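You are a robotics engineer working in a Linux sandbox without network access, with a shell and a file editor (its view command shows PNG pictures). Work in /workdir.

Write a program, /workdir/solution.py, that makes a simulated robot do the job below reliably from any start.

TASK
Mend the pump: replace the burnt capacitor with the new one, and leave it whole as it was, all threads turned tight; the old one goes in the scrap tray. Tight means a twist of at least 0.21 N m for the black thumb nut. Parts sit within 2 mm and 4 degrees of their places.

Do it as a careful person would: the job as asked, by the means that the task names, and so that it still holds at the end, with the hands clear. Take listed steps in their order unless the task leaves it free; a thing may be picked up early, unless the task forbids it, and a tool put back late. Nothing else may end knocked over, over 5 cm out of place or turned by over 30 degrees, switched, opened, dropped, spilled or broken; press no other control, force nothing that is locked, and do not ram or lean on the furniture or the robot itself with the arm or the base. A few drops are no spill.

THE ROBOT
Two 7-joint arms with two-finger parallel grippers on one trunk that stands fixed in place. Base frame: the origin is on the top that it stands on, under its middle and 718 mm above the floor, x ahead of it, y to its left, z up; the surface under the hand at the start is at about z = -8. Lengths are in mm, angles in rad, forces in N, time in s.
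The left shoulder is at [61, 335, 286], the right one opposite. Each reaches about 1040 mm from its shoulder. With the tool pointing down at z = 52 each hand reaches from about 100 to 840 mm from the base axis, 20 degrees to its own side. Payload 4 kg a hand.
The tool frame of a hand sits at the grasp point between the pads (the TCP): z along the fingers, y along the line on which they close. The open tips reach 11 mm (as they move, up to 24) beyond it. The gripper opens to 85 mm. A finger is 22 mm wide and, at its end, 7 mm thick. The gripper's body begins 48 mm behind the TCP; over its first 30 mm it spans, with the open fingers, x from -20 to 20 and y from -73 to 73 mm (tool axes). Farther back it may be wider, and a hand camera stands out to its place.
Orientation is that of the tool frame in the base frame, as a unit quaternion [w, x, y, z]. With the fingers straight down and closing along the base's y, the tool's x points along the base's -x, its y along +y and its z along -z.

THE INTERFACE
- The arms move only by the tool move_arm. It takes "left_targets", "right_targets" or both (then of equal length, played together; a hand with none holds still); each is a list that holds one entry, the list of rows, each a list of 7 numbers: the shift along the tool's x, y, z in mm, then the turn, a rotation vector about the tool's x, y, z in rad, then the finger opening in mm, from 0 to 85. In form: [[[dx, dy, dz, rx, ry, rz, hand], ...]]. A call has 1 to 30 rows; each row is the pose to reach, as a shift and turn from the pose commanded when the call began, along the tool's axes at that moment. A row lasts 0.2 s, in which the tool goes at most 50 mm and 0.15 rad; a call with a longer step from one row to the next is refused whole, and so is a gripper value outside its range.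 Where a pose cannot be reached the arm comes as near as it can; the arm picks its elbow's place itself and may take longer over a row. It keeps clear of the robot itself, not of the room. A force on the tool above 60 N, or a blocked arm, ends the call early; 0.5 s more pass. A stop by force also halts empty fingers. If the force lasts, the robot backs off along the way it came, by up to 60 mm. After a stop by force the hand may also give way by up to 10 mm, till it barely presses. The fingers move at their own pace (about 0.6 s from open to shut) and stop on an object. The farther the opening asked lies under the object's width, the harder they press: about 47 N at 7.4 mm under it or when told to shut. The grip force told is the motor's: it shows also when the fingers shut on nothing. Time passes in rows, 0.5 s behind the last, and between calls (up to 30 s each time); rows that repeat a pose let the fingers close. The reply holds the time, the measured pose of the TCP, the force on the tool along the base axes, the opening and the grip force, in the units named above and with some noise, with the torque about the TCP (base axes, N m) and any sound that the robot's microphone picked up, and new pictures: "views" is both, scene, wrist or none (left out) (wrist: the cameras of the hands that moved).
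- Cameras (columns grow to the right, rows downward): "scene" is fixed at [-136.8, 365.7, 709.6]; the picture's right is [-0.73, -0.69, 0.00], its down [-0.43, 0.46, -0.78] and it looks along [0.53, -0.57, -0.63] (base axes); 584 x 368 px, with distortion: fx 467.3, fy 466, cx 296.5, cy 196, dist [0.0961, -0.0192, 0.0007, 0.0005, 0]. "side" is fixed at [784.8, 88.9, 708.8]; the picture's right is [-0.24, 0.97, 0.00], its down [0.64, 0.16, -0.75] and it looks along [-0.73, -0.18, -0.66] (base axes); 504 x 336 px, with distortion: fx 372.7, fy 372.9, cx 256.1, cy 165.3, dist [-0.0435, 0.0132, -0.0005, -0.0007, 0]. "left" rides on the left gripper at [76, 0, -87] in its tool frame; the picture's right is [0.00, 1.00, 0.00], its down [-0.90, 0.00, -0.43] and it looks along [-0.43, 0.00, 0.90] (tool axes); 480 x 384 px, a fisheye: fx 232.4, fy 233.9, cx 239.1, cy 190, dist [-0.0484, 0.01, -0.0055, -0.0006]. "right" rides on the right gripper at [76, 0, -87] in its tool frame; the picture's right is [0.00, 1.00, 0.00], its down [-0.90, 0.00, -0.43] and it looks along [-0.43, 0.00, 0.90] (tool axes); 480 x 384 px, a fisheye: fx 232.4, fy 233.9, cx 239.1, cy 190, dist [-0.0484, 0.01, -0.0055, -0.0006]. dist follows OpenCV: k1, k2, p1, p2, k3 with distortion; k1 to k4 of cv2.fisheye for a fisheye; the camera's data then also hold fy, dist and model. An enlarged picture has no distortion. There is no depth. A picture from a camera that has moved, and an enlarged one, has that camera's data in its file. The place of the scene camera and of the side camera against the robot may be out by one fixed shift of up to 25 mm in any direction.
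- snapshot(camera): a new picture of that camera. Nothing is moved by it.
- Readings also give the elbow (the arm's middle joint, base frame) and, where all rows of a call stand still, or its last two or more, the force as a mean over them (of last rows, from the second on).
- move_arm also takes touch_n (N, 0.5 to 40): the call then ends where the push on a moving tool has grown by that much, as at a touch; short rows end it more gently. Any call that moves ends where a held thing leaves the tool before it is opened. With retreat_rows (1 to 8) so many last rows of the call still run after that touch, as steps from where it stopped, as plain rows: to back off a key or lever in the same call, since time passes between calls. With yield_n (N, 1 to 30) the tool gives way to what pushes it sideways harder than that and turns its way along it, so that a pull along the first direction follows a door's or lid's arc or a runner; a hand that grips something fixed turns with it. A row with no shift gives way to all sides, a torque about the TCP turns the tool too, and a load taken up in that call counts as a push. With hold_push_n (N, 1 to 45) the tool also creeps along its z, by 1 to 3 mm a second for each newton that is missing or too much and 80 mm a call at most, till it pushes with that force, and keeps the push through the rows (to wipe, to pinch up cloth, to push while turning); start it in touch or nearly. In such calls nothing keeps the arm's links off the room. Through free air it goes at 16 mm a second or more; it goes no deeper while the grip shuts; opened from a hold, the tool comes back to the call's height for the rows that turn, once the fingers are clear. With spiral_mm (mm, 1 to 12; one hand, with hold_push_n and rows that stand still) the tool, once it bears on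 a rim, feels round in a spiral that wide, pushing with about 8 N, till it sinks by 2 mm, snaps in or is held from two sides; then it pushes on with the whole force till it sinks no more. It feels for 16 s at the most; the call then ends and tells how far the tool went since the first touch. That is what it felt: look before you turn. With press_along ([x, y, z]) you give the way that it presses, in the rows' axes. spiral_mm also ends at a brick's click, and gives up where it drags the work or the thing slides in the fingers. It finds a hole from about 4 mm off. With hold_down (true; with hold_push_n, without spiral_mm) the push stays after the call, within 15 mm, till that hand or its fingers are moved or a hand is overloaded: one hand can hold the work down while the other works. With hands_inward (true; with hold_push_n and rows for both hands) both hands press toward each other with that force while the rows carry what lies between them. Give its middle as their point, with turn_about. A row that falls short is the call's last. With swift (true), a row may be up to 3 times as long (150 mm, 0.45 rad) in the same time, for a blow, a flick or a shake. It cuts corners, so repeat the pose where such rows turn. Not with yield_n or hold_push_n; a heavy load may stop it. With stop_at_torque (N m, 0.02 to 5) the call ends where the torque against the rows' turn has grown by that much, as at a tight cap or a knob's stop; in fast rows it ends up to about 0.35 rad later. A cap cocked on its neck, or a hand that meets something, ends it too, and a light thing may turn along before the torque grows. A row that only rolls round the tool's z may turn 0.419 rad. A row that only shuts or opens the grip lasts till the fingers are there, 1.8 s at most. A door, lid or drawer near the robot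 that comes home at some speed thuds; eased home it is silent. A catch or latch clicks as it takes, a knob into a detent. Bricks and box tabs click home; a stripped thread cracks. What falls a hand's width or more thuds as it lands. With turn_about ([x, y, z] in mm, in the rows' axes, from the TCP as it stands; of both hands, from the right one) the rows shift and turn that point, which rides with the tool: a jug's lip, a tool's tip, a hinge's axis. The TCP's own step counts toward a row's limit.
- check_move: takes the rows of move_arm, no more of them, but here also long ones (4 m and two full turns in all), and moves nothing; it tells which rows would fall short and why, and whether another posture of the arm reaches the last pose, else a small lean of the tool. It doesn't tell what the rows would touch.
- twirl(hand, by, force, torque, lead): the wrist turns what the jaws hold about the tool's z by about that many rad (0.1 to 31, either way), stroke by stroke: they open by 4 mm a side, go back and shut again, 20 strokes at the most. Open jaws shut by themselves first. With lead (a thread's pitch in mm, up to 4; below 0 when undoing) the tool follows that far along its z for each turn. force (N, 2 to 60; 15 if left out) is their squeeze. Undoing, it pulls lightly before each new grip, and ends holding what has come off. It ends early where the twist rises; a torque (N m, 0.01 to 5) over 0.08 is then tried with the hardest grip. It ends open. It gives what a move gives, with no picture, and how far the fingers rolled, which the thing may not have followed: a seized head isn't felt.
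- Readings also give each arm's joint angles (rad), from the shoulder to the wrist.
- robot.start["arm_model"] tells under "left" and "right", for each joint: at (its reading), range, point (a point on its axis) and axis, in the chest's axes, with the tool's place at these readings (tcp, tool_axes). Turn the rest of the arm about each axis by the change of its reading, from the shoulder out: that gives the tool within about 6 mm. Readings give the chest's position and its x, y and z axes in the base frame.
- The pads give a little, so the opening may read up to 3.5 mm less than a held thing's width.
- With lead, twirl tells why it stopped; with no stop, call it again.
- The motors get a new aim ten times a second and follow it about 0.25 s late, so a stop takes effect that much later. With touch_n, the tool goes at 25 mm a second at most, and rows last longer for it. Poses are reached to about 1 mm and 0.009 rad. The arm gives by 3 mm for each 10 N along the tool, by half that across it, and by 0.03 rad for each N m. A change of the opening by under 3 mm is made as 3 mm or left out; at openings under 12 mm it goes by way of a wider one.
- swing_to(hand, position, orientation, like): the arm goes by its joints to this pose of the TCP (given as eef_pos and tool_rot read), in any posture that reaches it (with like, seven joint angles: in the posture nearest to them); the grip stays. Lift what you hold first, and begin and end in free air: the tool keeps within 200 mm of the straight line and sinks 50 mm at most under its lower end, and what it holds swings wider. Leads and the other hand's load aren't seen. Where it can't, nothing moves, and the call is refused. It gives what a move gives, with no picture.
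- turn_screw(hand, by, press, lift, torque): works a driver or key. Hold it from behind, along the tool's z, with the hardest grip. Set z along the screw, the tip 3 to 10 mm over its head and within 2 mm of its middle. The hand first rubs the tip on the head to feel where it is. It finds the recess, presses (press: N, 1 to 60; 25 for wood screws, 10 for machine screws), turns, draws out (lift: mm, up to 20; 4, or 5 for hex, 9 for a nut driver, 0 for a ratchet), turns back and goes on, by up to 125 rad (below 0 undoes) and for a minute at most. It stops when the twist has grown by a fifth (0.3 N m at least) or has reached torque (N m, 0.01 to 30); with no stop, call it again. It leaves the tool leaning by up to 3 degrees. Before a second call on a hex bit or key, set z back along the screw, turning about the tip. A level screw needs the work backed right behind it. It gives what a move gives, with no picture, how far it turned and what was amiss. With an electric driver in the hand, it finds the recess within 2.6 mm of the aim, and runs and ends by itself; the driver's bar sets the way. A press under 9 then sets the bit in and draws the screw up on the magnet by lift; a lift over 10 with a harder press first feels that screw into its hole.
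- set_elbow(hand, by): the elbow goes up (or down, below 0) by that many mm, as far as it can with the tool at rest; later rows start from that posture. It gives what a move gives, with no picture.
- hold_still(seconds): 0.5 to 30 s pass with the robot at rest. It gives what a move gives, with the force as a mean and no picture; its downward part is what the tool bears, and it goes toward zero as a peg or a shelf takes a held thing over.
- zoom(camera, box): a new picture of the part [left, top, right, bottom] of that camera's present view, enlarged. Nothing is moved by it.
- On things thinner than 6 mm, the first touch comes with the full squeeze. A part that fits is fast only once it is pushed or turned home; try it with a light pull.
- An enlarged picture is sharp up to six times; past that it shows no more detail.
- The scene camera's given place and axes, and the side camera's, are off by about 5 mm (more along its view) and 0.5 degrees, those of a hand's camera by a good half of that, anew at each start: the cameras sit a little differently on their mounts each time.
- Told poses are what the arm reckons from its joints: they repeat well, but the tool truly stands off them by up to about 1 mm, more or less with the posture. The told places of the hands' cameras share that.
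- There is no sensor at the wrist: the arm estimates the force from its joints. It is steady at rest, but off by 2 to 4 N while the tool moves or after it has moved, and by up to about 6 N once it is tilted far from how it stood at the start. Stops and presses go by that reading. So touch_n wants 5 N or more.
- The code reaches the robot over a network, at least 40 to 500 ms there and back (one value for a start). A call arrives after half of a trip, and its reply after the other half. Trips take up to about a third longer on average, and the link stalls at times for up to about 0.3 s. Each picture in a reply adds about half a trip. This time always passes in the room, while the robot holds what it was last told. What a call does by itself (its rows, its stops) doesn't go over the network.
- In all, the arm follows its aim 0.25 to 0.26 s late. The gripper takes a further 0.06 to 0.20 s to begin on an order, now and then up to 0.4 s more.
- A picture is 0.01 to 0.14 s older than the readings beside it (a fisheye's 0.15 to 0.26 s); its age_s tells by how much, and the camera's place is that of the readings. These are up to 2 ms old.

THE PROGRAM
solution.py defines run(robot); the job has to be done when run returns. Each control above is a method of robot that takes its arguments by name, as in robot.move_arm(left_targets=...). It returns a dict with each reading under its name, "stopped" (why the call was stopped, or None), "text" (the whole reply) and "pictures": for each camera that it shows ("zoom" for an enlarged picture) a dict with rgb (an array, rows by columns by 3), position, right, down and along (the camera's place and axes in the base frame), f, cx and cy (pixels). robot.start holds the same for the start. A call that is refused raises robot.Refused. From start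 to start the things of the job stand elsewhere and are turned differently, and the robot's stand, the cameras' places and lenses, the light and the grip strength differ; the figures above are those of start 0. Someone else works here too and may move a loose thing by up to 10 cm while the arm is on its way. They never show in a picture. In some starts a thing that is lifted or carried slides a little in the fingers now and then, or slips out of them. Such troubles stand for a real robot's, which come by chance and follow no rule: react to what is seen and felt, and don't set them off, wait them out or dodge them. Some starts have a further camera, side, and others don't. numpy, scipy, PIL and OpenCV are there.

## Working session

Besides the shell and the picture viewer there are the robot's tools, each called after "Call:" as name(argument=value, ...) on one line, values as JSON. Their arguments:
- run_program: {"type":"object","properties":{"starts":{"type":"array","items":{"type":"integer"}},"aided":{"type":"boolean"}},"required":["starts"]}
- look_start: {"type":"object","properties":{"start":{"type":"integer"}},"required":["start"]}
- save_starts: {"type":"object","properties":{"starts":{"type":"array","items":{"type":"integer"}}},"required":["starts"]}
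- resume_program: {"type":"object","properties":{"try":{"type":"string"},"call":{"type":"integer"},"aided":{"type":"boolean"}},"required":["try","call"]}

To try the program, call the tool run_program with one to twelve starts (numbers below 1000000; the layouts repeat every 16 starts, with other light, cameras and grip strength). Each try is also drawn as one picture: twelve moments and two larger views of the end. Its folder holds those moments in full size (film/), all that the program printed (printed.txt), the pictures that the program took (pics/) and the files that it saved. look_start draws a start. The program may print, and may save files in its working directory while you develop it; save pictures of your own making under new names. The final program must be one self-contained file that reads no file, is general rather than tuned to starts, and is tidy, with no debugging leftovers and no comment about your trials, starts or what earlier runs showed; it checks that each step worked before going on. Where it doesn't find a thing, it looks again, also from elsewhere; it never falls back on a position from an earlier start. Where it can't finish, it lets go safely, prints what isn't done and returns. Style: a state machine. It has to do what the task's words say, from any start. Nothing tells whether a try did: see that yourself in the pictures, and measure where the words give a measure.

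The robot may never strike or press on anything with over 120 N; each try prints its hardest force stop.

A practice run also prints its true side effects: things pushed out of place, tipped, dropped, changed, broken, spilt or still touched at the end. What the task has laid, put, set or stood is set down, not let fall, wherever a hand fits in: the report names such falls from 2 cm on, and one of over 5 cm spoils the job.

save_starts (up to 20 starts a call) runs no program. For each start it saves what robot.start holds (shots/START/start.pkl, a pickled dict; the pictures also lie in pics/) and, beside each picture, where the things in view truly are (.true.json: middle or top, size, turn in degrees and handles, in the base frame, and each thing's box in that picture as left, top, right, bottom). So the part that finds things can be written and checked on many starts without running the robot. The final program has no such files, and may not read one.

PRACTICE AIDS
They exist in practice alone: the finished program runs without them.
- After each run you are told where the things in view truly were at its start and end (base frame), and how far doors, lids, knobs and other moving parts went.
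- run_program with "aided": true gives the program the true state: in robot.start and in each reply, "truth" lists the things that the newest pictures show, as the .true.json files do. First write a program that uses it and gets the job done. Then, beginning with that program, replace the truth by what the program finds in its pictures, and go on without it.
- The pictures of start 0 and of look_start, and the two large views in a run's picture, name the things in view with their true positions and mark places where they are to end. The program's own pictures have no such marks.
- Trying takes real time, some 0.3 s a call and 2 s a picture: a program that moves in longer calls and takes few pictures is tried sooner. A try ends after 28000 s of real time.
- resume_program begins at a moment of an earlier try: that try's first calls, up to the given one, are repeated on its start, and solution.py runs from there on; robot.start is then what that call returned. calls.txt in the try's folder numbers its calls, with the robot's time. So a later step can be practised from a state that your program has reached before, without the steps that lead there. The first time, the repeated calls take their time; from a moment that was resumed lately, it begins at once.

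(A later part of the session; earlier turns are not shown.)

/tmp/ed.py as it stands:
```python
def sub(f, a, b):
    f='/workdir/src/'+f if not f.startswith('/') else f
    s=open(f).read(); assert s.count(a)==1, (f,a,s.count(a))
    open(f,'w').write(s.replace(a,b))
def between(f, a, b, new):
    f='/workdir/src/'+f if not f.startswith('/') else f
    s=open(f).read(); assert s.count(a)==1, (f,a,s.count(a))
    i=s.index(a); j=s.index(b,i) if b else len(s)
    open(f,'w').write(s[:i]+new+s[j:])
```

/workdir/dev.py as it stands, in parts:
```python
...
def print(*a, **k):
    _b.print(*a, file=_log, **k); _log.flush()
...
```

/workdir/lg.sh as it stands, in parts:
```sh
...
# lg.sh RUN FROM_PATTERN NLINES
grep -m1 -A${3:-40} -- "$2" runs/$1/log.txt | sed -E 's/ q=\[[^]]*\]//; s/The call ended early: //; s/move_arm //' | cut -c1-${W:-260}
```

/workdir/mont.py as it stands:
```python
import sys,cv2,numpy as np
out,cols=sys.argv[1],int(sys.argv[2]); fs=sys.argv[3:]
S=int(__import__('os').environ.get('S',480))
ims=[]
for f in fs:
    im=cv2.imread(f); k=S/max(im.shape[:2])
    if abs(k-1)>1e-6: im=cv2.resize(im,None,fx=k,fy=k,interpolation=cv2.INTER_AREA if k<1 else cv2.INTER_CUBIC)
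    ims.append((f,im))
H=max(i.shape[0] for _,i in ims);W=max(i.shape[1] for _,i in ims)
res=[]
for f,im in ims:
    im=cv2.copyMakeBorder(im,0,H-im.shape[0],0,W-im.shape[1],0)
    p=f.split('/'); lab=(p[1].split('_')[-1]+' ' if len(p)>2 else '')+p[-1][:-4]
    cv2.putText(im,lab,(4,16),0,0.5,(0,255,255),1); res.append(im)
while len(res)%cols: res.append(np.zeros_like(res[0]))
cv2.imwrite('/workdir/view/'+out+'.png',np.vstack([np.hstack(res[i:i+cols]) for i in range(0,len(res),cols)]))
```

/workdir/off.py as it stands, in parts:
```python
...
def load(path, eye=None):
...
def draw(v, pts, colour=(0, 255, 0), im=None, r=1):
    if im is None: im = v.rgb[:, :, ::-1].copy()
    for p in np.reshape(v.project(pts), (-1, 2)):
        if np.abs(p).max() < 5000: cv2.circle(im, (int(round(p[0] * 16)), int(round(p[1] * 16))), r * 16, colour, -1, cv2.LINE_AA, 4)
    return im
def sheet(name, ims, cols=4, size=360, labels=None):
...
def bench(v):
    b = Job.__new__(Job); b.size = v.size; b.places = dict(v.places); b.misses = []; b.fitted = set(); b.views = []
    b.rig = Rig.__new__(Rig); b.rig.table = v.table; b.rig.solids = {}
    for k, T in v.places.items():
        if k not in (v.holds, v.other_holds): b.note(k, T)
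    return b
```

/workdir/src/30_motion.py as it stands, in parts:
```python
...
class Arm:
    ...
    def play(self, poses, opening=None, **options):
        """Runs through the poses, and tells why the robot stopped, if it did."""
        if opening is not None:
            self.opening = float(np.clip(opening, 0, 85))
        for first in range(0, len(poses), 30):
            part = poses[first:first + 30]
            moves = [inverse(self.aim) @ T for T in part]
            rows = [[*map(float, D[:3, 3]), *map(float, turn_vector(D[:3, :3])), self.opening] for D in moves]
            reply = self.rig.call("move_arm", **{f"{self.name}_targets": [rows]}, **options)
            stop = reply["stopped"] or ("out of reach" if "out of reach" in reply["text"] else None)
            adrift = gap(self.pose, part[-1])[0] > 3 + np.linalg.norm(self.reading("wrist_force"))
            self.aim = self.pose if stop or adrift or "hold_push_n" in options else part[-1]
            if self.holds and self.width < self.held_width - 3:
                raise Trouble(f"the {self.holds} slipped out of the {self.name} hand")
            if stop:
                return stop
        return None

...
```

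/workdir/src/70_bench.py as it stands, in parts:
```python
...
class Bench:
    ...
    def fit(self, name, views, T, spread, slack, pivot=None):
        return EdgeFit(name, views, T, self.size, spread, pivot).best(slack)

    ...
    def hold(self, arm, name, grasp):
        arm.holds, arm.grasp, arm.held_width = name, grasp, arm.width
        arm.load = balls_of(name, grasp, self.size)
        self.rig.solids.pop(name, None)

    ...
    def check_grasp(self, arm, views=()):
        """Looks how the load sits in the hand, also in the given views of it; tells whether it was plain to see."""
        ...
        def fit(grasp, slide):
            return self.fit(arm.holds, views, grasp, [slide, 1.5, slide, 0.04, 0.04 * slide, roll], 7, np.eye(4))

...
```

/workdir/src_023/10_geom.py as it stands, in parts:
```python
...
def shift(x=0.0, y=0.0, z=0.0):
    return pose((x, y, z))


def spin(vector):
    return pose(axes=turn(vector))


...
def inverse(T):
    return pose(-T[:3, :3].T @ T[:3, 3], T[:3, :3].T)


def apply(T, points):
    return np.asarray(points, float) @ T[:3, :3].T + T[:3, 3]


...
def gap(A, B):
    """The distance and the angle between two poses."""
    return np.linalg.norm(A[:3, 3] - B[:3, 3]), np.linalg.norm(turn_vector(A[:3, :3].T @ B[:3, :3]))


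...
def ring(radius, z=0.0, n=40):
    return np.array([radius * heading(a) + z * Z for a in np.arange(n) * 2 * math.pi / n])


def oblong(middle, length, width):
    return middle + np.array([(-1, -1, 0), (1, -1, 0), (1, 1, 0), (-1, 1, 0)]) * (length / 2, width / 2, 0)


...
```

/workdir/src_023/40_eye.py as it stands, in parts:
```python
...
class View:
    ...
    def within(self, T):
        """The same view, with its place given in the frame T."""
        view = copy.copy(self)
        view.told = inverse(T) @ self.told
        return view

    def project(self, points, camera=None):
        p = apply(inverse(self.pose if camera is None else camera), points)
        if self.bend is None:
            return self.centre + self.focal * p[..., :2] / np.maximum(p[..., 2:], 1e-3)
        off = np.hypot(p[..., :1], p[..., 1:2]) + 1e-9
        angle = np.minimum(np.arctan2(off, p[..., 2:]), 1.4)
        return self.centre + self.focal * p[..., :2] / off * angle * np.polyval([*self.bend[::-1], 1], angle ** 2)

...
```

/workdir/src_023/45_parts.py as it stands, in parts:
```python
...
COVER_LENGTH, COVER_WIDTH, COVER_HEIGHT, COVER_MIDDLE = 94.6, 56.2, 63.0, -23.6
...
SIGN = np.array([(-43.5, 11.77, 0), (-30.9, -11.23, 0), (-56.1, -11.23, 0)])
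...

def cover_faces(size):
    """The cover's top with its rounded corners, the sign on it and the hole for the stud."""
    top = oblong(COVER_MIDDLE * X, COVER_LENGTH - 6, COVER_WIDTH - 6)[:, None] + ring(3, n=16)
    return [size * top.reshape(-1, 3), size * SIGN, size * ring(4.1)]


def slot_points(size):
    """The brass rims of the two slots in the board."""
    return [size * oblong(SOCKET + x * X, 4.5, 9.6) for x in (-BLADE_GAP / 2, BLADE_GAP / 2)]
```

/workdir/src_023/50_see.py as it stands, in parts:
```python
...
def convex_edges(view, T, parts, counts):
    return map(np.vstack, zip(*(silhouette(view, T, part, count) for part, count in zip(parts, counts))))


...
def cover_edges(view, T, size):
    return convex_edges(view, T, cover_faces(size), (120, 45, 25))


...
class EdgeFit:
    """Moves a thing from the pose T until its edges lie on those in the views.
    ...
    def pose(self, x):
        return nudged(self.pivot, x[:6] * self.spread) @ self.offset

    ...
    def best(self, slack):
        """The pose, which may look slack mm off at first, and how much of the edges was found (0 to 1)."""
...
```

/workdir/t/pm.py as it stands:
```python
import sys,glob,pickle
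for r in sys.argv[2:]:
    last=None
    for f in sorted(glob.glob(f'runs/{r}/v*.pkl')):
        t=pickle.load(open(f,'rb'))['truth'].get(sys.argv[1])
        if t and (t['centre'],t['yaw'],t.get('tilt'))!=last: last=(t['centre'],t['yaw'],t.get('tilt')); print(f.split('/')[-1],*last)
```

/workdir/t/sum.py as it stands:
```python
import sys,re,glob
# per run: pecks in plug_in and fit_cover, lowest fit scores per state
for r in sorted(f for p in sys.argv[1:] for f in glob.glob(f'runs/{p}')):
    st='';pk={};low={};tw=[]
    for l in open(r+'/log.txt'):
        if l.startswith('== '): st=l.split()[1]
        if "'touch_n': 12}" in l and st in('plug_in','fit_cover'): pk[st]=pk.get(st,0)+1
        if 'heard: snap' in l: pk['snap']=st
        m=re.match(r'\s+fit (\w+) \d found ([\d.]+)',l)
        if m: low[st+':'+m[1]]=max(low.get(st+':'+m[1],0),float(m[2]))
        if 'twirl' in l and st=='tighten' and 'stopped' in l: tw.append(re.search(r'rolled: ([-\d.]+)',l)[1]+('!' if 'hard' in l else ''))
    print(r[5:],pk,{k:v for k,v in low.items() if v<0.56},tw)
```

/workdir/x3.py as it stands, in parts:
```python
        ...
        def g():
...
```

```bash
cd /workdir && awk '/^== take_cover #2/{f=1} f' runs/025_start76/log.txt | grep -v "swing_to\|place stud\|place new" | grep -v "move_arm.*[0-9] $" | head -90 | sed -E 's/ q=\[[^]]*\]//; s/The call ended early: //; s/move_arm //' | cut -c1-210; python3 t/pm.py 'grey terminal cover' 025_start76 | tail -22
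```

```text
== take_cover #235 t=568.7 main=left size=0.979 table=0.2 cpu=58
  picture v237_take_cover_zl
   place cover [  35.36 -188.62   61.77] x [-0.86 -0.51 -0.  ] z [ 0. -0.  1.]
== fit_cover #244 t=582.5 main=left size=0.979 table=0.2 cpu=58
  picture v247_fit_cover_zl
    fit board 1 found 0.19 moved [  2.98 -12.55   0.01] turned [-0.   -0.    3.84]
!! TROUBLE fit_cover the pump is not where it was ['fit_cover', 'see']
fit_cover: the pump is not where it was
== recover #247 t=587.8 main=left size=0.979 table=0.2 cpu=59
  picture v248_recover_zl
    fit cover 1 found 0.22 moved [7.51 0.39 7.45] turned [-1.45 14.22  0.03]
    fit cover 1 found 0.24 moved [ 4.24 -0.25 -7.91] turned [ -0.2  -15.32  -0.04]
    fit cover 1 found 0.25 moved [5.63 0.6  4.14] turned [-1.34  5.61 -0.29]
    fit cover 1 found 0.23 moved [ -9.57  -2.23 -16.01] turned [  3.03 -14.11   0.28]
    fit cover 1 found 0.73 moved [-0.35  0.94  2.24] turned [  3.23 -19.86  -1.09]
    fit cover 1 found 0.74 moved [-0.01  0.01  0.01] turned [ 0.12 -0.   -0.07]
  picture v255_recover_zr
  picture v257_recover_zr
    fit board 1 found 0.67 moved [0.59 0.07 0.09] turned [-0.   -0.   -0.32]
   place pump [205.5  -86.29 179.94] x [-0. -1.  0.] z [0. 0. 1.]
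== fit_cover #257 t=614.3 main=left size=0.979 table=0.2 cpu=65
  picture v265_fit_cover_zl
    fit board 1 found 0.05 moved [-10.21  10.08   0.  ] turned [-0.    0.    1.56]
!! TROUBLE fit_cover the pump is not where it was ['fit_cover', 'see']
fit_cover: the pump is not where it was
== recover #265 t=634.8 main=left size=0.979 table=0.2 cpu=66
  picture v266_recover_zl
    fit cover 1 found 0.74 moved [-0.09  0.04 -0.08] turned [ 0.16  0.14 -0.11]
    fit cover 1 found 0.21 moved [10.15 -3.28  2.28] turned [0.76 5.18 0.  ]
    fit cover 1 found 0.73 moved [-3.13  0.05 -3.18] turned [ 0.44 -9.58  0.4 ]
    fit cover 1 found 0.75 moved [3.41 0.05 2.26] turned [-0.06  9.86 -0.67]
    fit cover 1 found 0.27 moved [-1.59  0.67 -6.63] turned [-0.38 14.64 -0.93]
    fit cover 1 found 0.76 moved [ 0.   -0.02 -0.01] turned [ 0.01 -0.01  0.01]
  picture v274_recover_zr
  picture v278_recover_zr
    fit board 1 found 0.60 moved [0.33 1.9  0.07] turned [0.   0.   0.03]
   place pump [204.68 -86.45 180.  ] x [ 0. -1. -0.] z [-0. -0.  1.]
== fit_cover #278 t=666.6 main=left size=0.979 table=0.2 cpu=72
  picture v285_fit_cover_zl
    fit board 1 found 0.07 moved [ 15.54 -11.45   0.01] turned [ 0.   -0.   -0.79]
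!! TROUBLE fit_cover the pump is not where it was ['fit_cover', 'see']
fit_cover: the pump is not where it was
== recover #285 t=686.9 main=left size=0.979 table=0.2 cpu=73
  picture v286_recover_zl
    fit cover 1 found 0.71 moved [0.13 0.   0.12] turned [ 0.03 -0.26 -0.  ]
    fit cover 1 found 0.24 moved [ 8.65 -1.05  1.92] turned [  0.94 -11.68   0.75]
    fit cover 1 found 0.70 moved [-2.92  0.01 -2.99] turned [ 0.27 -9.98  0.54]
    fit cover 1 found 0.72 moved [ 3.64 -0.02  2.43] turned [-0.29  9.46 -0.49]
    fit cover 1 found 0.21 moved [-3.46 -1.87 -2.65] turned [-1.44  4.55  3.1 ]
    fit cover 1 found 0.72 moved [ 0.    0.01 -0.  ] turned [0.02 0.01 0.01]
  #290 left n=29 {'touch_n': 7.0} t=703.9 p=[89.2, 123.6, 55.1] F=[-0.6, -0.3, 2.0] M=[-0.07, -0.21, 0.14] w=55.2/30.3 stopped in row 22 (left hand): the force on the tool changed by as much as was asked; the c
  picture v298_recover_zr
  picture v305_recover_zl
    fit board 1 found 0.40 moved [ 6.75  2.68 -0.  ] turned [-0.    0.    0.09]
  picture v312_recover_zr
    fit board 1 found 0.78 moved [0.45 1.43 0.09] turned [ 0.    0.   -0.03]
   place pump [205.22 -86.24 180.09] x [-0. -1. -0.] z [-0. -0.  1.]
   place cover [108.34 123.3   55.78] x [1. 0. 0.] z [-0.  0.  1.]
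== take_cover #312 t=756.2 main=left size=0.979 table=0.2 cpu=80
  picture v318_take_cover_zl
   place cover [150.55 123.97  60.02] x [ 1.    0.02 -0.  ] z [0. 0. 1.]
== fit_cover #324 t=783.0 main=left size=0.979 table=0.2 cpu=80
  picture v328_fit_cover_zl
    fit board 1 found 0.81 moved [-0.09 -0.06  0.05] turned [-0.    0.    0.18]
  picture v330_fit_cover_zl
    fit cover 1 found 0.66 moved [ 0.79  0.48 -0.36] turned [-0.04  0.01 -0.06]
    fit cover 1 found 0.21 moved [ 1.7  -1.33 -3.92] turned [-0.14 -6.1  -0.09]
    fit cover 1 found 0.66 moved [-2.65  0.49 -2.73] turned [-0.07 -9.74 -0.06]
    fit cover 1 found 0.71 moved [-10.8   -0.01 -12.54] turned [-0.08 -7.33  0.02]
    fit cover 1 found 0.73 moved [-4.45 -0.02 -9.9 ] turned [-0.03 11.57  0.05]
    fit cover 1 found 0.73 moved [-0.  0. -0.] turned [ 0.  0. -0.]
  #332 left n=12 {'touch_n': 9} t=800.9 p=[204.7, -73.5, 185.6] F=[2.0, 0.8, 1.2] M=[-0.04, 0.13, 0.03] w=55.2/30.3 stopped in row 12 (left hand): the force on the tool changed by as much as was asked; the comm
  #333 left n=3 {'touch_n': 9} t=802.2 p=[204.8, -73.7, 184.7] F=[2.5, 0.6, -0.6] M=[-0.26, 0.25, 0.07] w=55.2/29.3 stopped in row 3 (left hand): the force on the tool changed by as much as was asked; the comma
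!! TROUBLE fit_cover the cover meets something on its way down ['fit_cover']
   place pump [205.14 -86.3  180.14] x [ 0. -1. -0.] z [-0. -0.  1.]
fit_cover: the cover meets something on its way down
== recover #333 t=802.2 main=left size=0.979 table=0.2 cpu=85
  picture v337_recover_zl
    fit cover 1 found 0.71 moved [0.24 0.09 0.59] turned [ 0.18 -0.41 -0.09]
    fit cover 1 found 0.73 moved [-0.97  0.34  9.71] turned [  0.16 -13.45  -0.09]
    fit cover 1 found 0.74 moved [10.15  0.36 12.2 ] turned [ 0.24  5.46 -0.11]
    fit cover 1 found 0.71 moved [ 5.23  0.1  -0.  ] turned [ 0.22  9.33 -0.11]
    fit cover 1 found 0.28 moved [ 7.77 -0.15 -7.34] turned [ 0.08 22.81  0.11]
    fit cover 1 found 0.74 moved [-0.07  0.02  0.1 ] turned [ 0.02  0.02 -0.02]
== fit_cover #337 t=808.1 main=left size=0.979 table=0.2 cpu=88
  picture v339_fit_cover_zl
    fit board 1 found 0.83 moved [0.25 0.2  0.04] turned [-0.    0.    0.06]
  picture v341_fit_cover_zl
    fit cover 1 found 0.66 moved [-0.31 -0.38 -0.22] turned [-0.12  0.08 -0.06]
    fit cover 1 found 0.27 moved [-4.33 -0.61 -8.79] turned [ -0.51 -25.88  -0.1 ]
v005_survey_fr.pkl [205.0, -63.0, 149.0] -90.0 0
v128_pull_old_zl.pkl [56.0, -177.0, 30.0] -150.0 0
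v247_fit_cover_zl.pkl [208.0, -29.0, 250.0] -85.0 0
v255_recover_zr.pkl [431.0, 564.0, 396.0] 4.0 0
v265_fit_cover_zl.pkl [233.0, -83.0, 249.0] 154.0 0
v266_recover_zl.pkl [234.0, -83.0, 249.0] 154.0 0
v274_recover_zr.pkl [383.0, 510.0, 396.0] -86.0 0
v285_fit_cover_zl.pkl [190.0, -32.0, 250.0] -56.0 0
v286_recover_zl.pkl [190.0, -32.0, 249.0] -56.0 0
v298_recover_zr.pkl [128.0, 123.0, 30.0] 1.0 0
v328_fit_cover_zl.pkl [206.0, -29.0, 272.0] -90.0 0
v330_fit_cover_zl.pkl [205.0, -64.0, 246.0] -90.0 0
v337_recover_zl.pkl [205.0, -61.0, 242.0] -90.0 15
v339_fit_cover_zl.pkl [206.0, -32.0, 273.0] -90.0 0
v341_fit_cover_zl.pkl [205.0, -63.0, 246.0] -90.0 0
v348_recover_zl.pkl [205.0, -61.0, 241.0] -90.0 15
v350_fit_cover_zl.pkl [205.0, -35.0, 275.0] -90.0 0
v352_fit_cover_zl.pkl [205.0, -62.0, 247.0] -90.0 0
v362_fit_cover_zl.pkl [205.0, -63.0, 149.0] -90.0 0
```

```bash
cd /workdir && cat off.py; S=420 python3 mont.py m 3 runs/025_start76/v{247,248,265,328,330,337}_*.png
```

```text
# offline helpers: load the sources and saved views
import glob, pickle, types, sys, os
def load_src():
    g = {}
    for f in sorted(glob.glob('/workdir/src/*.py')):
        exec(compile(open(f).read(), f, 'exec'), g)
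    return g
globals().update({k: v for k, v in load_src().items() if not k.startswith('__')})
np.set_printoptions(precision=2, suppress=True, linewidth=220)
class FakeEye:
    def __init__(self): self.correction = np.zeros(6)
def load(path, eye=None):
    path = path.rsplit('.', 1)[0] if path.endswith(('.png', '.pkl')) else path
    d = pickle.load(open(path + '.pkl', 'rb'))
    v = View.__new__(View); v.__dict__.update(d)
    v.rgb = cv2.imread(path + '.png')[:, :, ::-1].copy()
    if eye is None:
        eye = FakeEye(); eye.correction = d.get('correction', np.zeros(6)).copy()
    v.eye = eye; v.path = path
    return v
def draw(v, pts, colour=(0, 255, 0), im=None, r=1):
    if im is None: im = v.rgb[:, :, ::-1].copy()
    for p in np.reshape(v.project(pts), (-1, 2)):
        if np.abs(p).max() < 5000: cv2.circle(im, (int(round(p[0] * 16)), int(round(p[1] * 16))), r * 16, colour, -1, cv2.LINE_AA, 4)
    return im
def sheet(name, ims, cols=4, size=360, labels=None):
    out = []
    for i, im in enumerate(ims):
        k = size / max(im.shape[:2]); im = cv2.resize(im, None, fx=k, fy=k, interpolation=cv2.INTER_AREA if k < 1 else cv2.INTER_CUBIC)
        if im.ndim == 2: im = cv2.cvtColor(im, cv2.COLOR_GRAY2BGR)
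        if labels: cv2.putText(im, str(labels[i]), (4, 14), 0, 0.45, (0, 255, 255), 1)
        out.append(im)
    H = max(i.shape[0] for i in out); W = max(i.shape[1] for i in out)
    out = [cv2.copyMakeBorder(i, 0, H - i.shape[0], 0, W - i.shape[1], 0) for i in out]
    while len(out) % cols: out.append(np.zeros_like(out[0]))
    cv2.imwrite(f'/workdir/view/{name}.png', np.vstack([np.hstack(out[i:i + cols]) for i in range(0, len(out), cols)]))
def bench(v):
    b = Job.__new__(Job); b.size = v.size; b.places = dict(v.places); b.misses = []; b.fitted = set(); b.views = []
    b.rig = Rig.__new__(Rig); b.rig.table = v.table; b.rig.solids = {}
    for k, T in v.places.items():
        if k not in (v.holds, v.other_holds): b.note(k, T)
    return b
```

View /workdir/view/m.png

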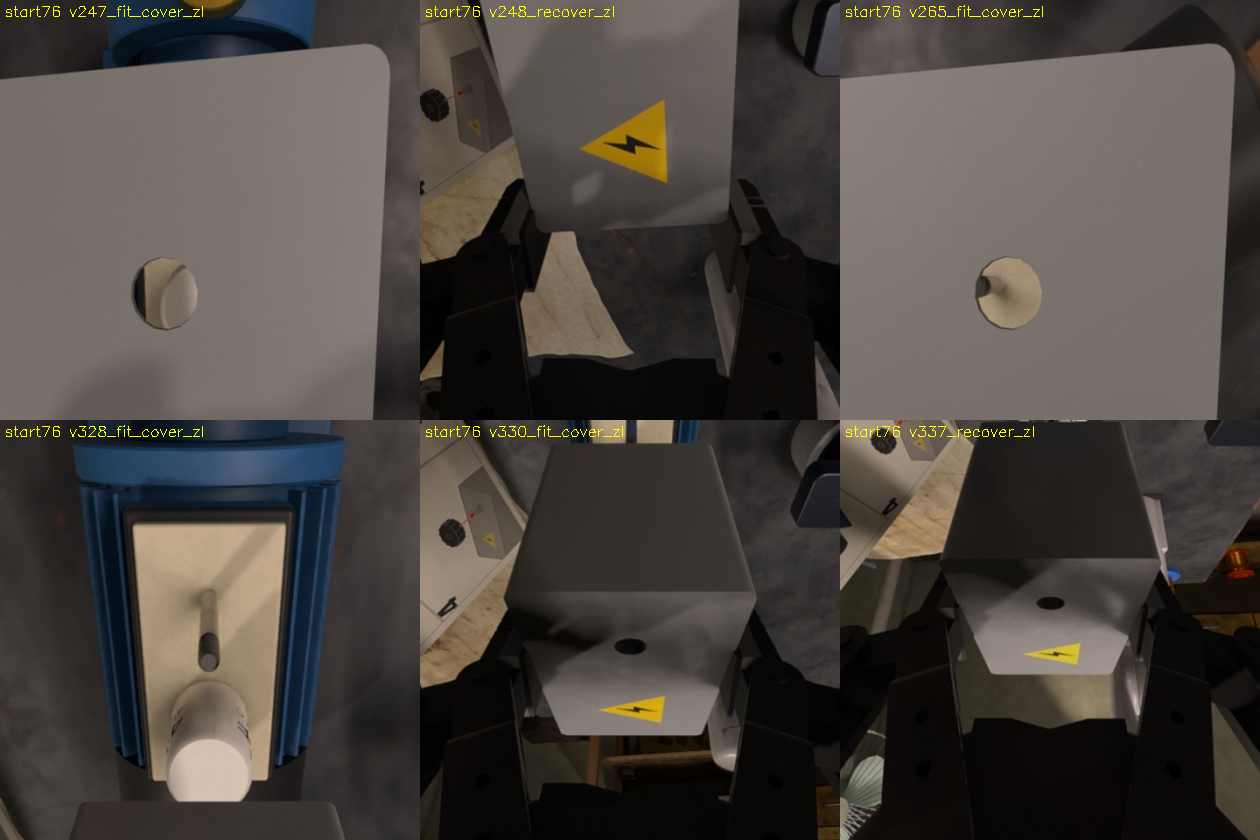

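```bash
cd /workdir && cat > t/c1.py <<'EOF'
import sys; sys.path.insert(0,'/workdir')
from off import *
ims=[];labs=[]
for f in ('runs/025_start76/v330_fit_cover_zl','runs/025_start76/v352_fit_cover_zl'):
    v=load(f); w=v.within(v.tool); g=v.grasp
    print(g)
    for ang in (0,0.17,0.5):
        T,found=EdgeFit('cover',[w],shift(z=8)@spin(ang*Y)@shift(z=-8)@g,v.size,[4,1.5,4,.04,.16,.02],np.eye(4)).best(7)
        print(ang,found,T[:3,3],gap(T,g))
        pts,_=cover_edges(w,T,v.size)
        ims.append(draw(w,apply(T,pts))); labs.append(f'{ang} {found:.2f}')
sheet('a',ims,3,420,labs)
EOF
OMP_NUM_THREADS=1 python3 t/c1.py
```

```text
[[  0.94  -0.    -0.34  12.04]
 [ -0.    -1.     0.    -0.26]
 [ -0.34   0.    -0.94 -13.5 ]
 [  0.     0.     0.     1.  ]]
0 0.6643356743746237 [ 12.84   0.19 -13.87] (np.float64(0.9909078978004466), np.float64(0.0007984630240825645))
0.17 0.7118923921293769 [ -2.57  -0.28 -27.77] (np.float64(20.422550781897822), np.float64(0.29794858155853066))
0.5 0.7310364871242772 [ -4.2   -0.29 -26.54] (np.float64(20.823803911684703), np.float64(0.298029143085842))
[[  0.92  -0.    -0.39  11.21]
 [ -0.    -1.     0.     0.03]
 [ -0.39  -0.    -0.92 -14.82]
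 [  0.     0.     0.     1.  ]]
0 0.6672457631557844 [ 10.54   0.16 -14.83] (np.float64(0.6847242981726148), np.float64(0.00529423161977043))
0.17 0.6724041778118541 [ -2.19  -0.16 -27.28] (np.float64(18.302464271303435), np.float64(0.2544369942996445))
0.5 0.6819601203163408 [ -3.74  -0.22 -26.08] (np.float64(18.71974300128654), np.float64(0.25473820575845657))
```

View /workdir/view/a.png

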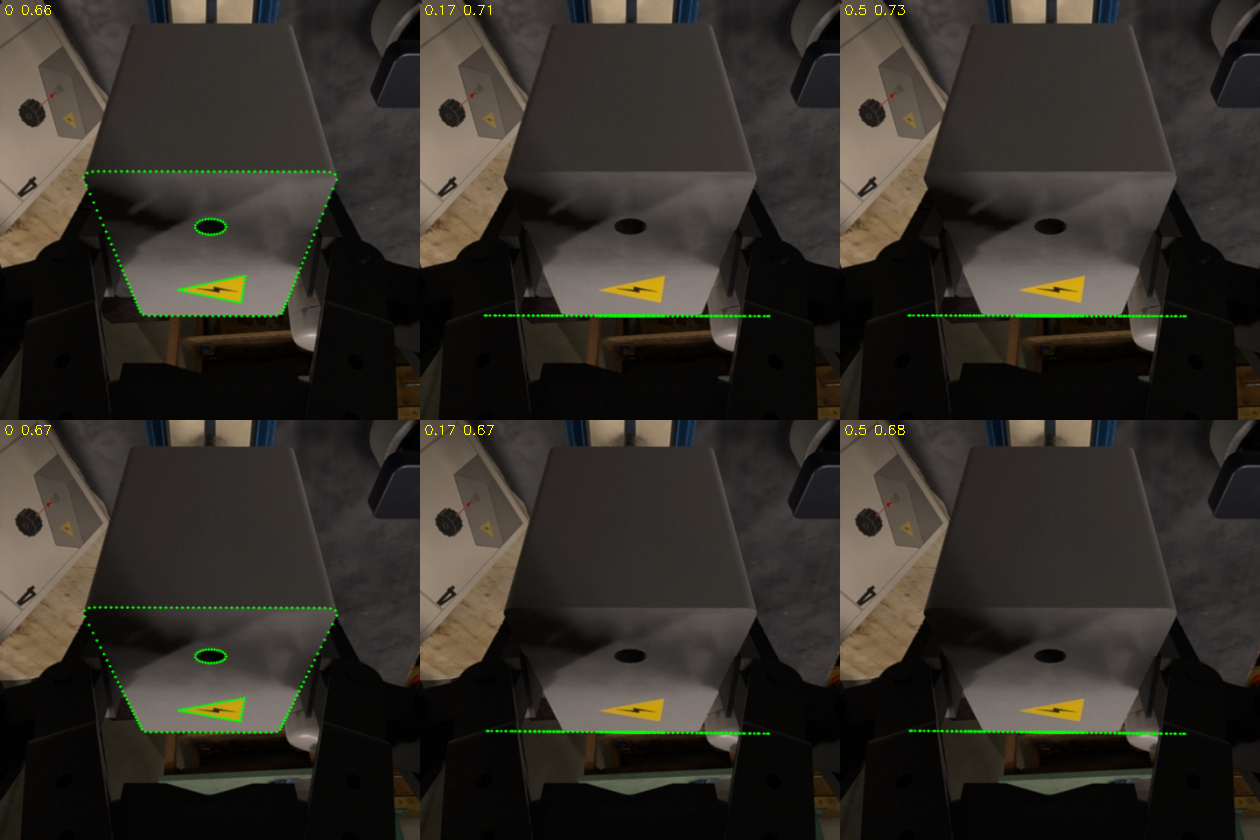

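```bash
cd /workdir && cat > e1.py <<'EOF'
from ed import *
between('45_parts.py', 'def cover_faces(size):', 'def slot_points', '''def cover_points(size):
    """The cover with its rounded corners, the sign on it and the hole for the stud."""
    top = (oblong(COVER_MIDDLE * X, COVER_LENGTH - 6, COVER_WIDTH - 6)[:, None] + ring(3, n=16)).reshape(-1, 3)
    return [size * np.r_[top, top - COVER_HEIGHT * Z], size * SIGN, size * ring(4.1)]


''')
sub('50_see.py', '''    return convex_edges(view, T, cover_faces(size), (120, 45, 25))
''', '''    height = apply(inverse(T), view.pose[:3, 3])[2]
    return convex_edges(view, T, cover_points(size), (120, 45, 25) if height > 12 else (120,))
''')
EOF
PYTHONPATH=. python3 e1.py; grep -n cover_faces src/*; cat > t/c2.py <<'EOF'
import sys; sys.path.insert(0,'/workdir')
from off import *
import types
ims=[];labs=[]
for f in sorted(f for p in sys.argv[1:] for f in glob.glob(f'runs/{p}/v*.pkl')):
    d=pickle.load(open(f,'rb'))
    if d['holds']!='cover': continue
    v=load(f); b=bench(v)
    arm=types.SimpleNamespace(pose=v.tool,width=v.width,eye=types.SimpleNamespace(zoom=lambda *a: v))
    b.hold(arm,'cover',v.grasp)
    mid=v.project(apply(v.tool,arm.load[:,:3].mean(0)))
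    if np.abs(mid-np.array(v.rgb.shape[1::-1])/2).max()>v.rgb.shape[0]*0.2: continue
    sc=[]; fit=b.fit
    def ff(*a): r=fit(*a); sc.append(round(r[1],2)); return r
    b.fit=ff
    ok=b.check_grasp(arm); g=gap(arm.grasp,v.grasp)
    print(f[5:-4],ok,sc,'%.1f mm %.1f deg'%(g[0],math.degrees(g[1])),flush=True)
    if g[0]>1.5 or not ok:
        w=v.within(v.tool); pts,_=cover_edges(w,arm.grasp,v.size); ims.append(draw(w,apply(arm.grasp,pts))); labs.append(f[5:-4])
if ims: sheet('a',ims[:12],4,320,labs)
EOF
OMP_NUM_THREADS=1 timeout 560 python3 t/c2.py '025_*' '023_*' '022_*'
```

```text
022_start49/v272_fit_cover_zr True [0.71, 0.28, 0.72, 0.74, 0.71, 0.75] 0.5 mm 0.3 deg
022_start50/v254_fit_cover_zl True [0.69, 0.28, 0.73, 0.69, 0.37, 0.69] 1.0 mm 0.2 deg
022_start51/v346_fit_cover_zl True [0.61, 0.24, 0.67, 0.61, 0.29, 0.66] 1.0 mm 0.3 deg
022_start51/v402_recover_zl True [0.68, 0.29, 0.66, 0.65, 0.27, 0.65] 6.8 mm 0.3 deg
022_start51/v406_fit_cover_zl True [0.65, 0.28, 0.7, 0.65, 0.63, 0.65] 0.2 mm 0.1 deg
022_start52/v261_fit_cover_zl True [0.79, 0.23, 0.79, 0.79, 0.37, 0.79] 0.8 mm 0.2 deg
022_start53/v225_fit_cover_zr True [0.67, 0.25, 0.67, 0.67, 0.66, 0.67] 1.5 mm 0.2 deg
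022_start54/v281_fit_cover_zr True [0.72, 0.26, 0.74, 0.7, 0.69, 0.8] 1.4 mm 0.3 deg
022_start55/v254_fit_cover_zl True [0.72, 0.75, 0.73, 0.73, 0.34, 0.78] 1.3 mm 0.3 deg
022_start56/v256_fit_cover_zl True [0.67, 0.27, 0.67, 0.66, 0.33, 0.68] 1.0 mm 0.3 deg
022_start57/v313_fit_cover_zl True [0.68, 0.27, 0.68, 0.69, 0.69, 0.7] 5.1 mm 1.1 deg
022_start58/v231_fit_cover_zl True [0.71, 0.71, 0.72, 0.71, 0.35, 0.71] 0.8 mm 0.5 deg
022_start59/v229_fit_cover_zl True [0.67, 0.34, 0.67, 0.66, 0.31, 0.67] 2.2 mm 0.3 deg
022_start64/v262_fit_cover_zr True [0.72, 0.28, 0.72, 0.72, 0.35, 0.72] 1.1 mm 0.2 deg
023_start60/v220_fit_cover_zl True [0.7, 0.34, 0.7, 0.63, 0.62, 0.72] 0.4 mm 0.3 deg
023_start61/v228_fit_cover_zl True [0.7, 0.28, 0.76, 0.69, 0.67, 0.7] 0.6 mm 0.2 deg
023_start62/v217_fit_cover_zl True [0.59, 0.27, 0.59, 0.59, 0.28, 0.59] 0.5 mm 0.3 deg
023_start63/v243_fit_cover_zr True [0.72, 0.28, 0.72, 0.72, 0.32, 0.72] 0.7 mm 0.4 deg
023_start65/v258_fit_cover_zr True [0.78, 0.28, 0.74, 0.78, 0.3, 0.73] 0.7 mm 0.3 deg
023_start66/v232_fit_cover_zl True [0.7, 0.34, 0.7, 0.69, 0.36, 0.7] 2.8 mm 0.3 deg
023_start67/v219_fit_cover_zl True [0.65, 0.6, 0.6, 0.61, 0.61, 0.64] 1.1 mm 0.1 deg
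023_start69/v231_fit_cover_zr True [0.69, 0.26, 0.67, 0.67, 0.64, 0.7] 1.7 mm 0.3 deg
023_start70/v248_fit_cover_zr True [0.7, 0.27, 0.69, 0.7, 0.68, 0.7] 0.3 mm 0.2 deg
023_start71/v485_fit_cover_zl True [0.71, 0.7, 0.7, 0.7, 0.71, 0.7] 1.5 mm 0.3 deg
025_start100/v266_fit_cover_zl True [0.66, 0.28, 0.65, 0.65, 0.34, 0.66] 1.3 mm 0.3 deg
025_start104/v288_fit_cover_zl True [0.65, 0.65, 0.68, 0.65, 0.28, 0.65] 0.7 mm 0.4 deg
025_start73/v260_fit_cover_zl True [0.74, 0.29, 0.68, 0.67, 0.65, 0.67] 1.2 mm 0.4 deg
025_start74/v245_fit_cover_zl True [0.71, 0.26, 0.71, 0.65, 0.27, 0.65] 1.4 mm 0.2 deg
025_start75/v279_fit_cover_zl True [0.66, 0.27, 0.66, 0.66, 0.32, 0.72] 0.5 mm 0.3 deg
025_start76/v248_recover_zl False [0.23, 0.24, 0.25, 0.18, 0.2, 0.25] 0.0 mm 0.0 deg
025_start76/v266_recover_zl False [0.29, 0.2, 0.28, 0.29, 0.21, 0.29] 0.0 mm 0.0 deg
025_start76/v286_recover_zl False [0.22, 0.2, 0.24, 0.26, 0.22, 0.28] 0.0 mm 0.0 deg
025_start76/v330_fit_cover_zl True [0.67, 0.66, 0.68, 0.67, 0.35, 0.67] 1.0 mm 0.2 deg
025_start76/v337_recover_zl True [0.33, 0.63, 0.64, 0.3, 0.33, 0.63] 20.0 mm 15.3 deg
025_start76/v341_fit_cover_zl True [0.68, 0.27, 0.68, 0.68, 0.34, 0.68] 0.5 mm 0.3 deg
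025_start76/v348_recover_zl True [0.61, 0.63, 0.62, 0.34, 0.35, 0.63] 19.1 mm 14.4 deg
025_start76/v352_fit_cover_zl True [0.68, 0.68, 0.73, 0.68, 0.34, 0.68] 0.6 mm 0.5 deg
025_start77/v244_fit_cover_zl True [0.68, 0.26, 0.69, 0.7, 0.68, 0.69] 0.8 mm 0.2 deg
025_start78/v263_fit_cover_zl True [0.67, 0.3, 0.67, 0.69, 0.65, 0.67] 3.4 mm 0.3 deg
025_start79/v249_fit_cover_zr True [0.72, 0.29, 0.72, 0.72, 0.37, 0.78] 1.8 mm 0.1 deg
025_start84/v268_fit_cover_zl True [0.72, 0.26, 0.7, 0.7, 0.3, 0.71] 1.2 mm 0.3 deg
```

```bash
cd /workdir && for r in 022_start59:v229 023_start66:v232 025_start78:v263 022_start57:v313 025_start79:v249 023_start69:v231; do grep -A1 "picture ${r#*:}_" runs/${r%:*}/log.txt | tail -1; done; python3 t/sum.py '025_*'; grep -B12 -A3 "TROUBLE hand_over" runs/025_start88/log.txt | sed -E 's/ q=\[[^]]*\]//; s/ F=.*w=/ w=/' | grep -v "fit new" | cut -c1-170; python3 t/pm.py 'new capacitor' 025_start88
```

```text
    fit cover 1 found 0.68 moved [1.74 0.22 1.29] turned [ 0.14  0.23 -0.09]
    fit cover 1 found 0.69 moved [ 0.97 -0.12  2.65] turned [-0.33  0.08  0.01]
    fit cover 1 found 0.72 moved [ 2.02  0.34 -2.85] turned [ 0.13 -0.09  0.22]
    fit cover 1 found 0.68 moved [-0.13  0.23  4.75] turned [0.19 0.41 0.16]
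    fit cover 1 found 0.72 moved [0.41 0.11 1.75] turned [-0.06 -0.01 -0.06]
    fit cover 1 found 0.72 moved [ 1.26 -0.58 -1.28] turned [ 0.08 -0.27 -0.16]
025_start100 {'plug_in': 2, 'snap': 'plug_in', 'fit_cover': 1} {'plug_in:new': 0.5} ['1.71', '0.611']
025_start104 {'plug_in': 2, 'snap': 'plug_in', 'fit_cover': 1} {'take_cover:cover': 0.13} ['1.204', '0.017']
025_start73 {'plug_in': 2, 'snap': 'press_home', 'fit_cover': 1} {} ['1.85', '0.017']
025_start74 {'plug_in': 2, 'snap': 'plug_in', 'fit_cover': 1} {} ['1.99', '0.0']
025_start75 {'plug_in': 2, 'snap': 'plug_in', 'fit_cover': 1} {} ['1.606', '0.017']
025_start76 {'plug_in': 2, 'snap': 'press_home', 'fit_cover': 1} {} ['1.204', '0.017']
025_start77 {'plug_in': 2, 'snap': 'plug_in', 'fit_cover': 1} {} ['1.99', '0.017']
025_start78 {'plug_in': 2, 'snap': 'press_home', 'fit_cover': 1} {'pull_old:board': 0.46, 'fit_cover:board': 0.5} ['1.99', '0.175']
025_start79 {'plug_in': 2, 'snap': 'press_home', 'fit_cover': 1} {'pull_old:board': 0.51} ['0.349', '0.017']
025_start80 {'plug_in': 2, 'snap': 'press_home'} {'pull_old:board': 0.55, 'plug_in:socket': 0.49, 'take_cover:cover': 0.28} []
025_start84 {'plug_in': 2, 'snap': 'plug_in', 'fit_cover': 1} {} ['1.99', '0.017']
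025_start88 {} {} []
  picture v175_pick_new_zl
   place new [-29.01 -87.66  14.62] x [-0.  0.  1.] z [ 1.   -0.06  0.  ]
== hand_over #175 t=501.4 main=right size=1.027 table=-0.4 cpu=27
  picture v176_hand_over_zl
    blades 0.79 roll 66
  #177 move_arm left n=12  t=510.4 p=[-10.7, -110.4, 214.3] w=0.0/40.8 heard: thud | stopped in row 9 (left hand): the held thing left the tool; the commanded pose is now
!! TROUBLE hand_over the new slipped out of the left hand ['hand_over', 'travel', 'play']
hand_over: the new slipped out of the left hand
== recover #177 t=510.4 main=right size=1.027 table=-0.4 cpu=29
  #178 move_arm left n=5  t=512.5 p=[12.1, -123.6, 175.3] w=85.3/0.1 
--
   place new [ 156.92 -203.68   14.33] x [-0.  0.  1.] z [-0.51  0.86 -0.  ]
== hand_over #210 t=587.0 main=right size=1.027 table=-0.4 cpu=58
  picture v211_hand_over_zl
    blades 0.65 roll 57
  #212 move_arm left n=13  t=597.5 p=[192.8, -239.5, 143.1] w=29.6/50.7 
  #213 move_arm left n=12  t=599.9 p=[338.9, -227.9, 180.7] w=0.0/40.8 heard: thud, thud | stopped in row 9 (left hand): the held thing left the tool; the commanded pose 
!! TROUBLE hand_over the new slipped out of the left hand ['hand_over', 'travel', 'play']
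hand_over: the new slipped out of the left hand
== recover #213 t=599.9 main=right size=1.027 table=-0.4 cpu=60
  #214 move_arm left n=9  t=602.9 p=[225.7, -220.2, 158.3] w=85.3/0.0 
v004_survey_fr.pkl [-9.0, -88.0, 14.0] -93.0 90
v175_pick_new_zl.pkl [-10.0, -104.0, 59.0] -93.0 90
v179_recover_zl.pkl [-54.0, -66.0, 14.0] 84.0 90
v192_pick_new_zl.pkl [-56.0, -85.0, 58.0] 84.0 90
v201_pick_new_zl.pkl [147.0, -186.0, 14.0] -149.0 90
v210_pick_new_zl.pkl [152.0, -195.0, 60.0] -150.0 90
v216_recover_zl.pkl [462.0, -103.0, -696.0] -49.0 90
```

View /workdir/runs/025_start88/film.png

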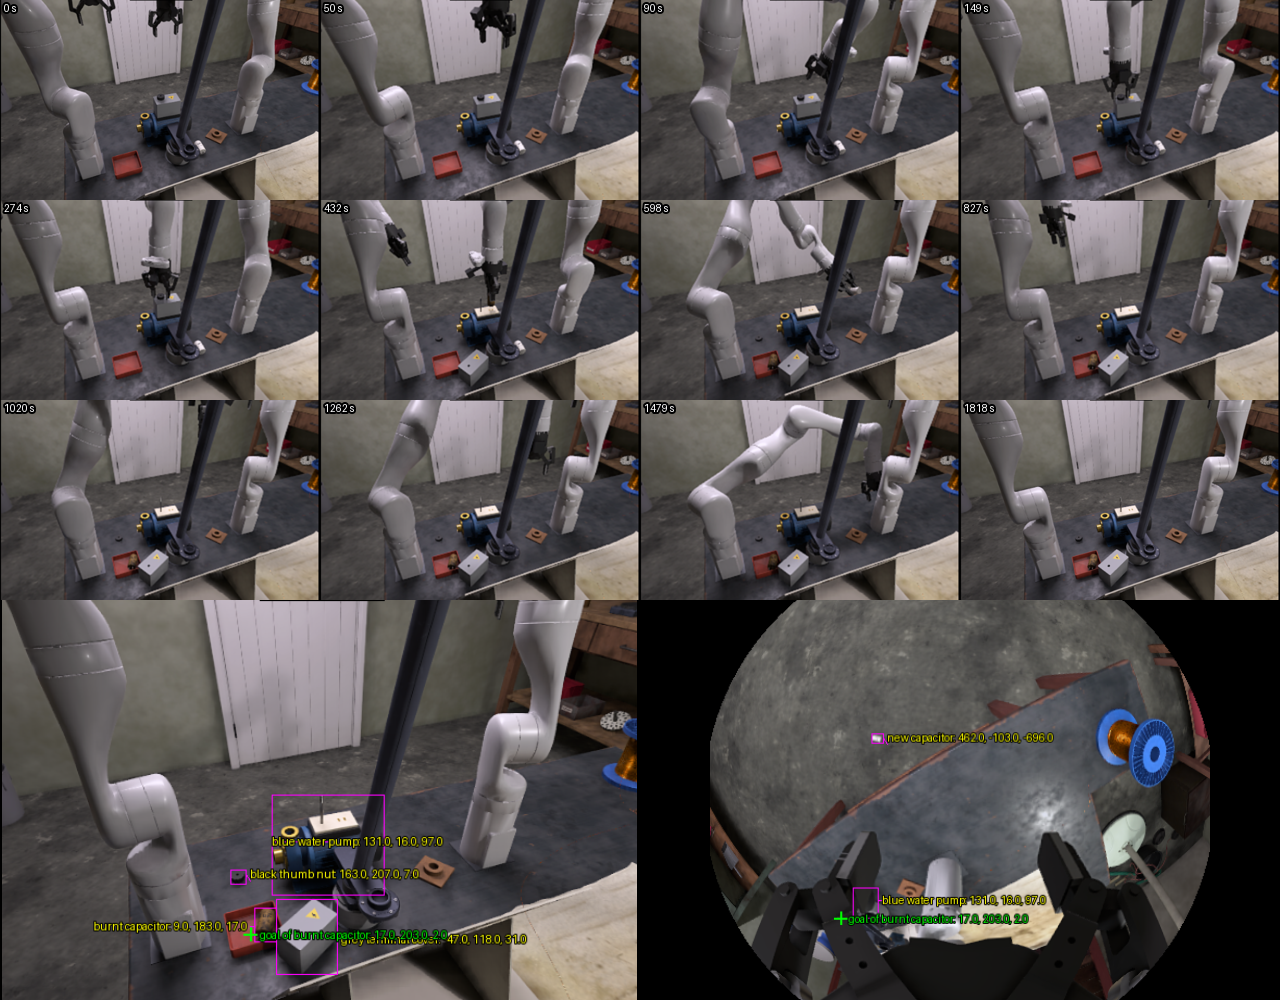

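```bash
cd /workdir && grep -B1 "fit nut" runs/023_start71/log.txt | grep -A1 recover | cut -c1-120; cat > t/n5.py <<'EOF'
import sys; sys.path.insert(0,'/workdir')
from off import *
ims=[]
for f in ('runs/023_start71/v160_recover_zl',*glob.glob('runs/023_start71/v364*.png'),glob.glob('runs/025_start73/v*take_nut*.png')[0]):
    v=load(f); im=np.clip(v.rgb[:,:,::-1]*2.0,0,255).astype(np.uint8); ims.append(im); print(im.shape, v.pose[:3,3], v.focal, v.size)
sheet('a',ims,3,440)
EOF
python3 t/n5.py
```

```text
  picture v160_recover_zl
    fit nut 1 found 0.45 moved [ 1.49 -0.43 -1.21] turned [-0.08 -0.08 -6.06]
--
  picture v211_recover_zl
    fit nut 1 found 0.43 moved [ 1.88  0.04 -1.05] turned [-0.1   0.02  7.76]
--
  picture v262_recover_zl
    fit nut 1 found 0.39 moved [ 1.39 -0.04 -1.99] turned [-0.1  -0.06 -8.78]
--
  picture v287_recover_zl
    fit nut 1 found 0.14 moved [11.97 25.73  0.24] turned [ 0.08 -0.01 -4.87]
--
  picture v317_recover_zl
    fit nut 1 found 0.41 moved [ 2.83 -0.13 -3.9 ] turned [-0.29  0.11  7.03]
--
  picture v364_recover_zl
    fit nut 1 found 0.54 moved [-0.5  -0.34 -1.85] turned [-0.04 -0.05  9.63]
(480, 480, 3) [  97.22 -229.64  280.31] [1790.6 1790.6] 0.9891764609322806
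(480, 480, 3) [  -6.06 -243.91  301.36] [1790.6 1790.6] 0.9891764609322806
(480, 480, 3) [341.28 -85.04 153.81] [1210.6 1210.6] 0.9623042127103386
```

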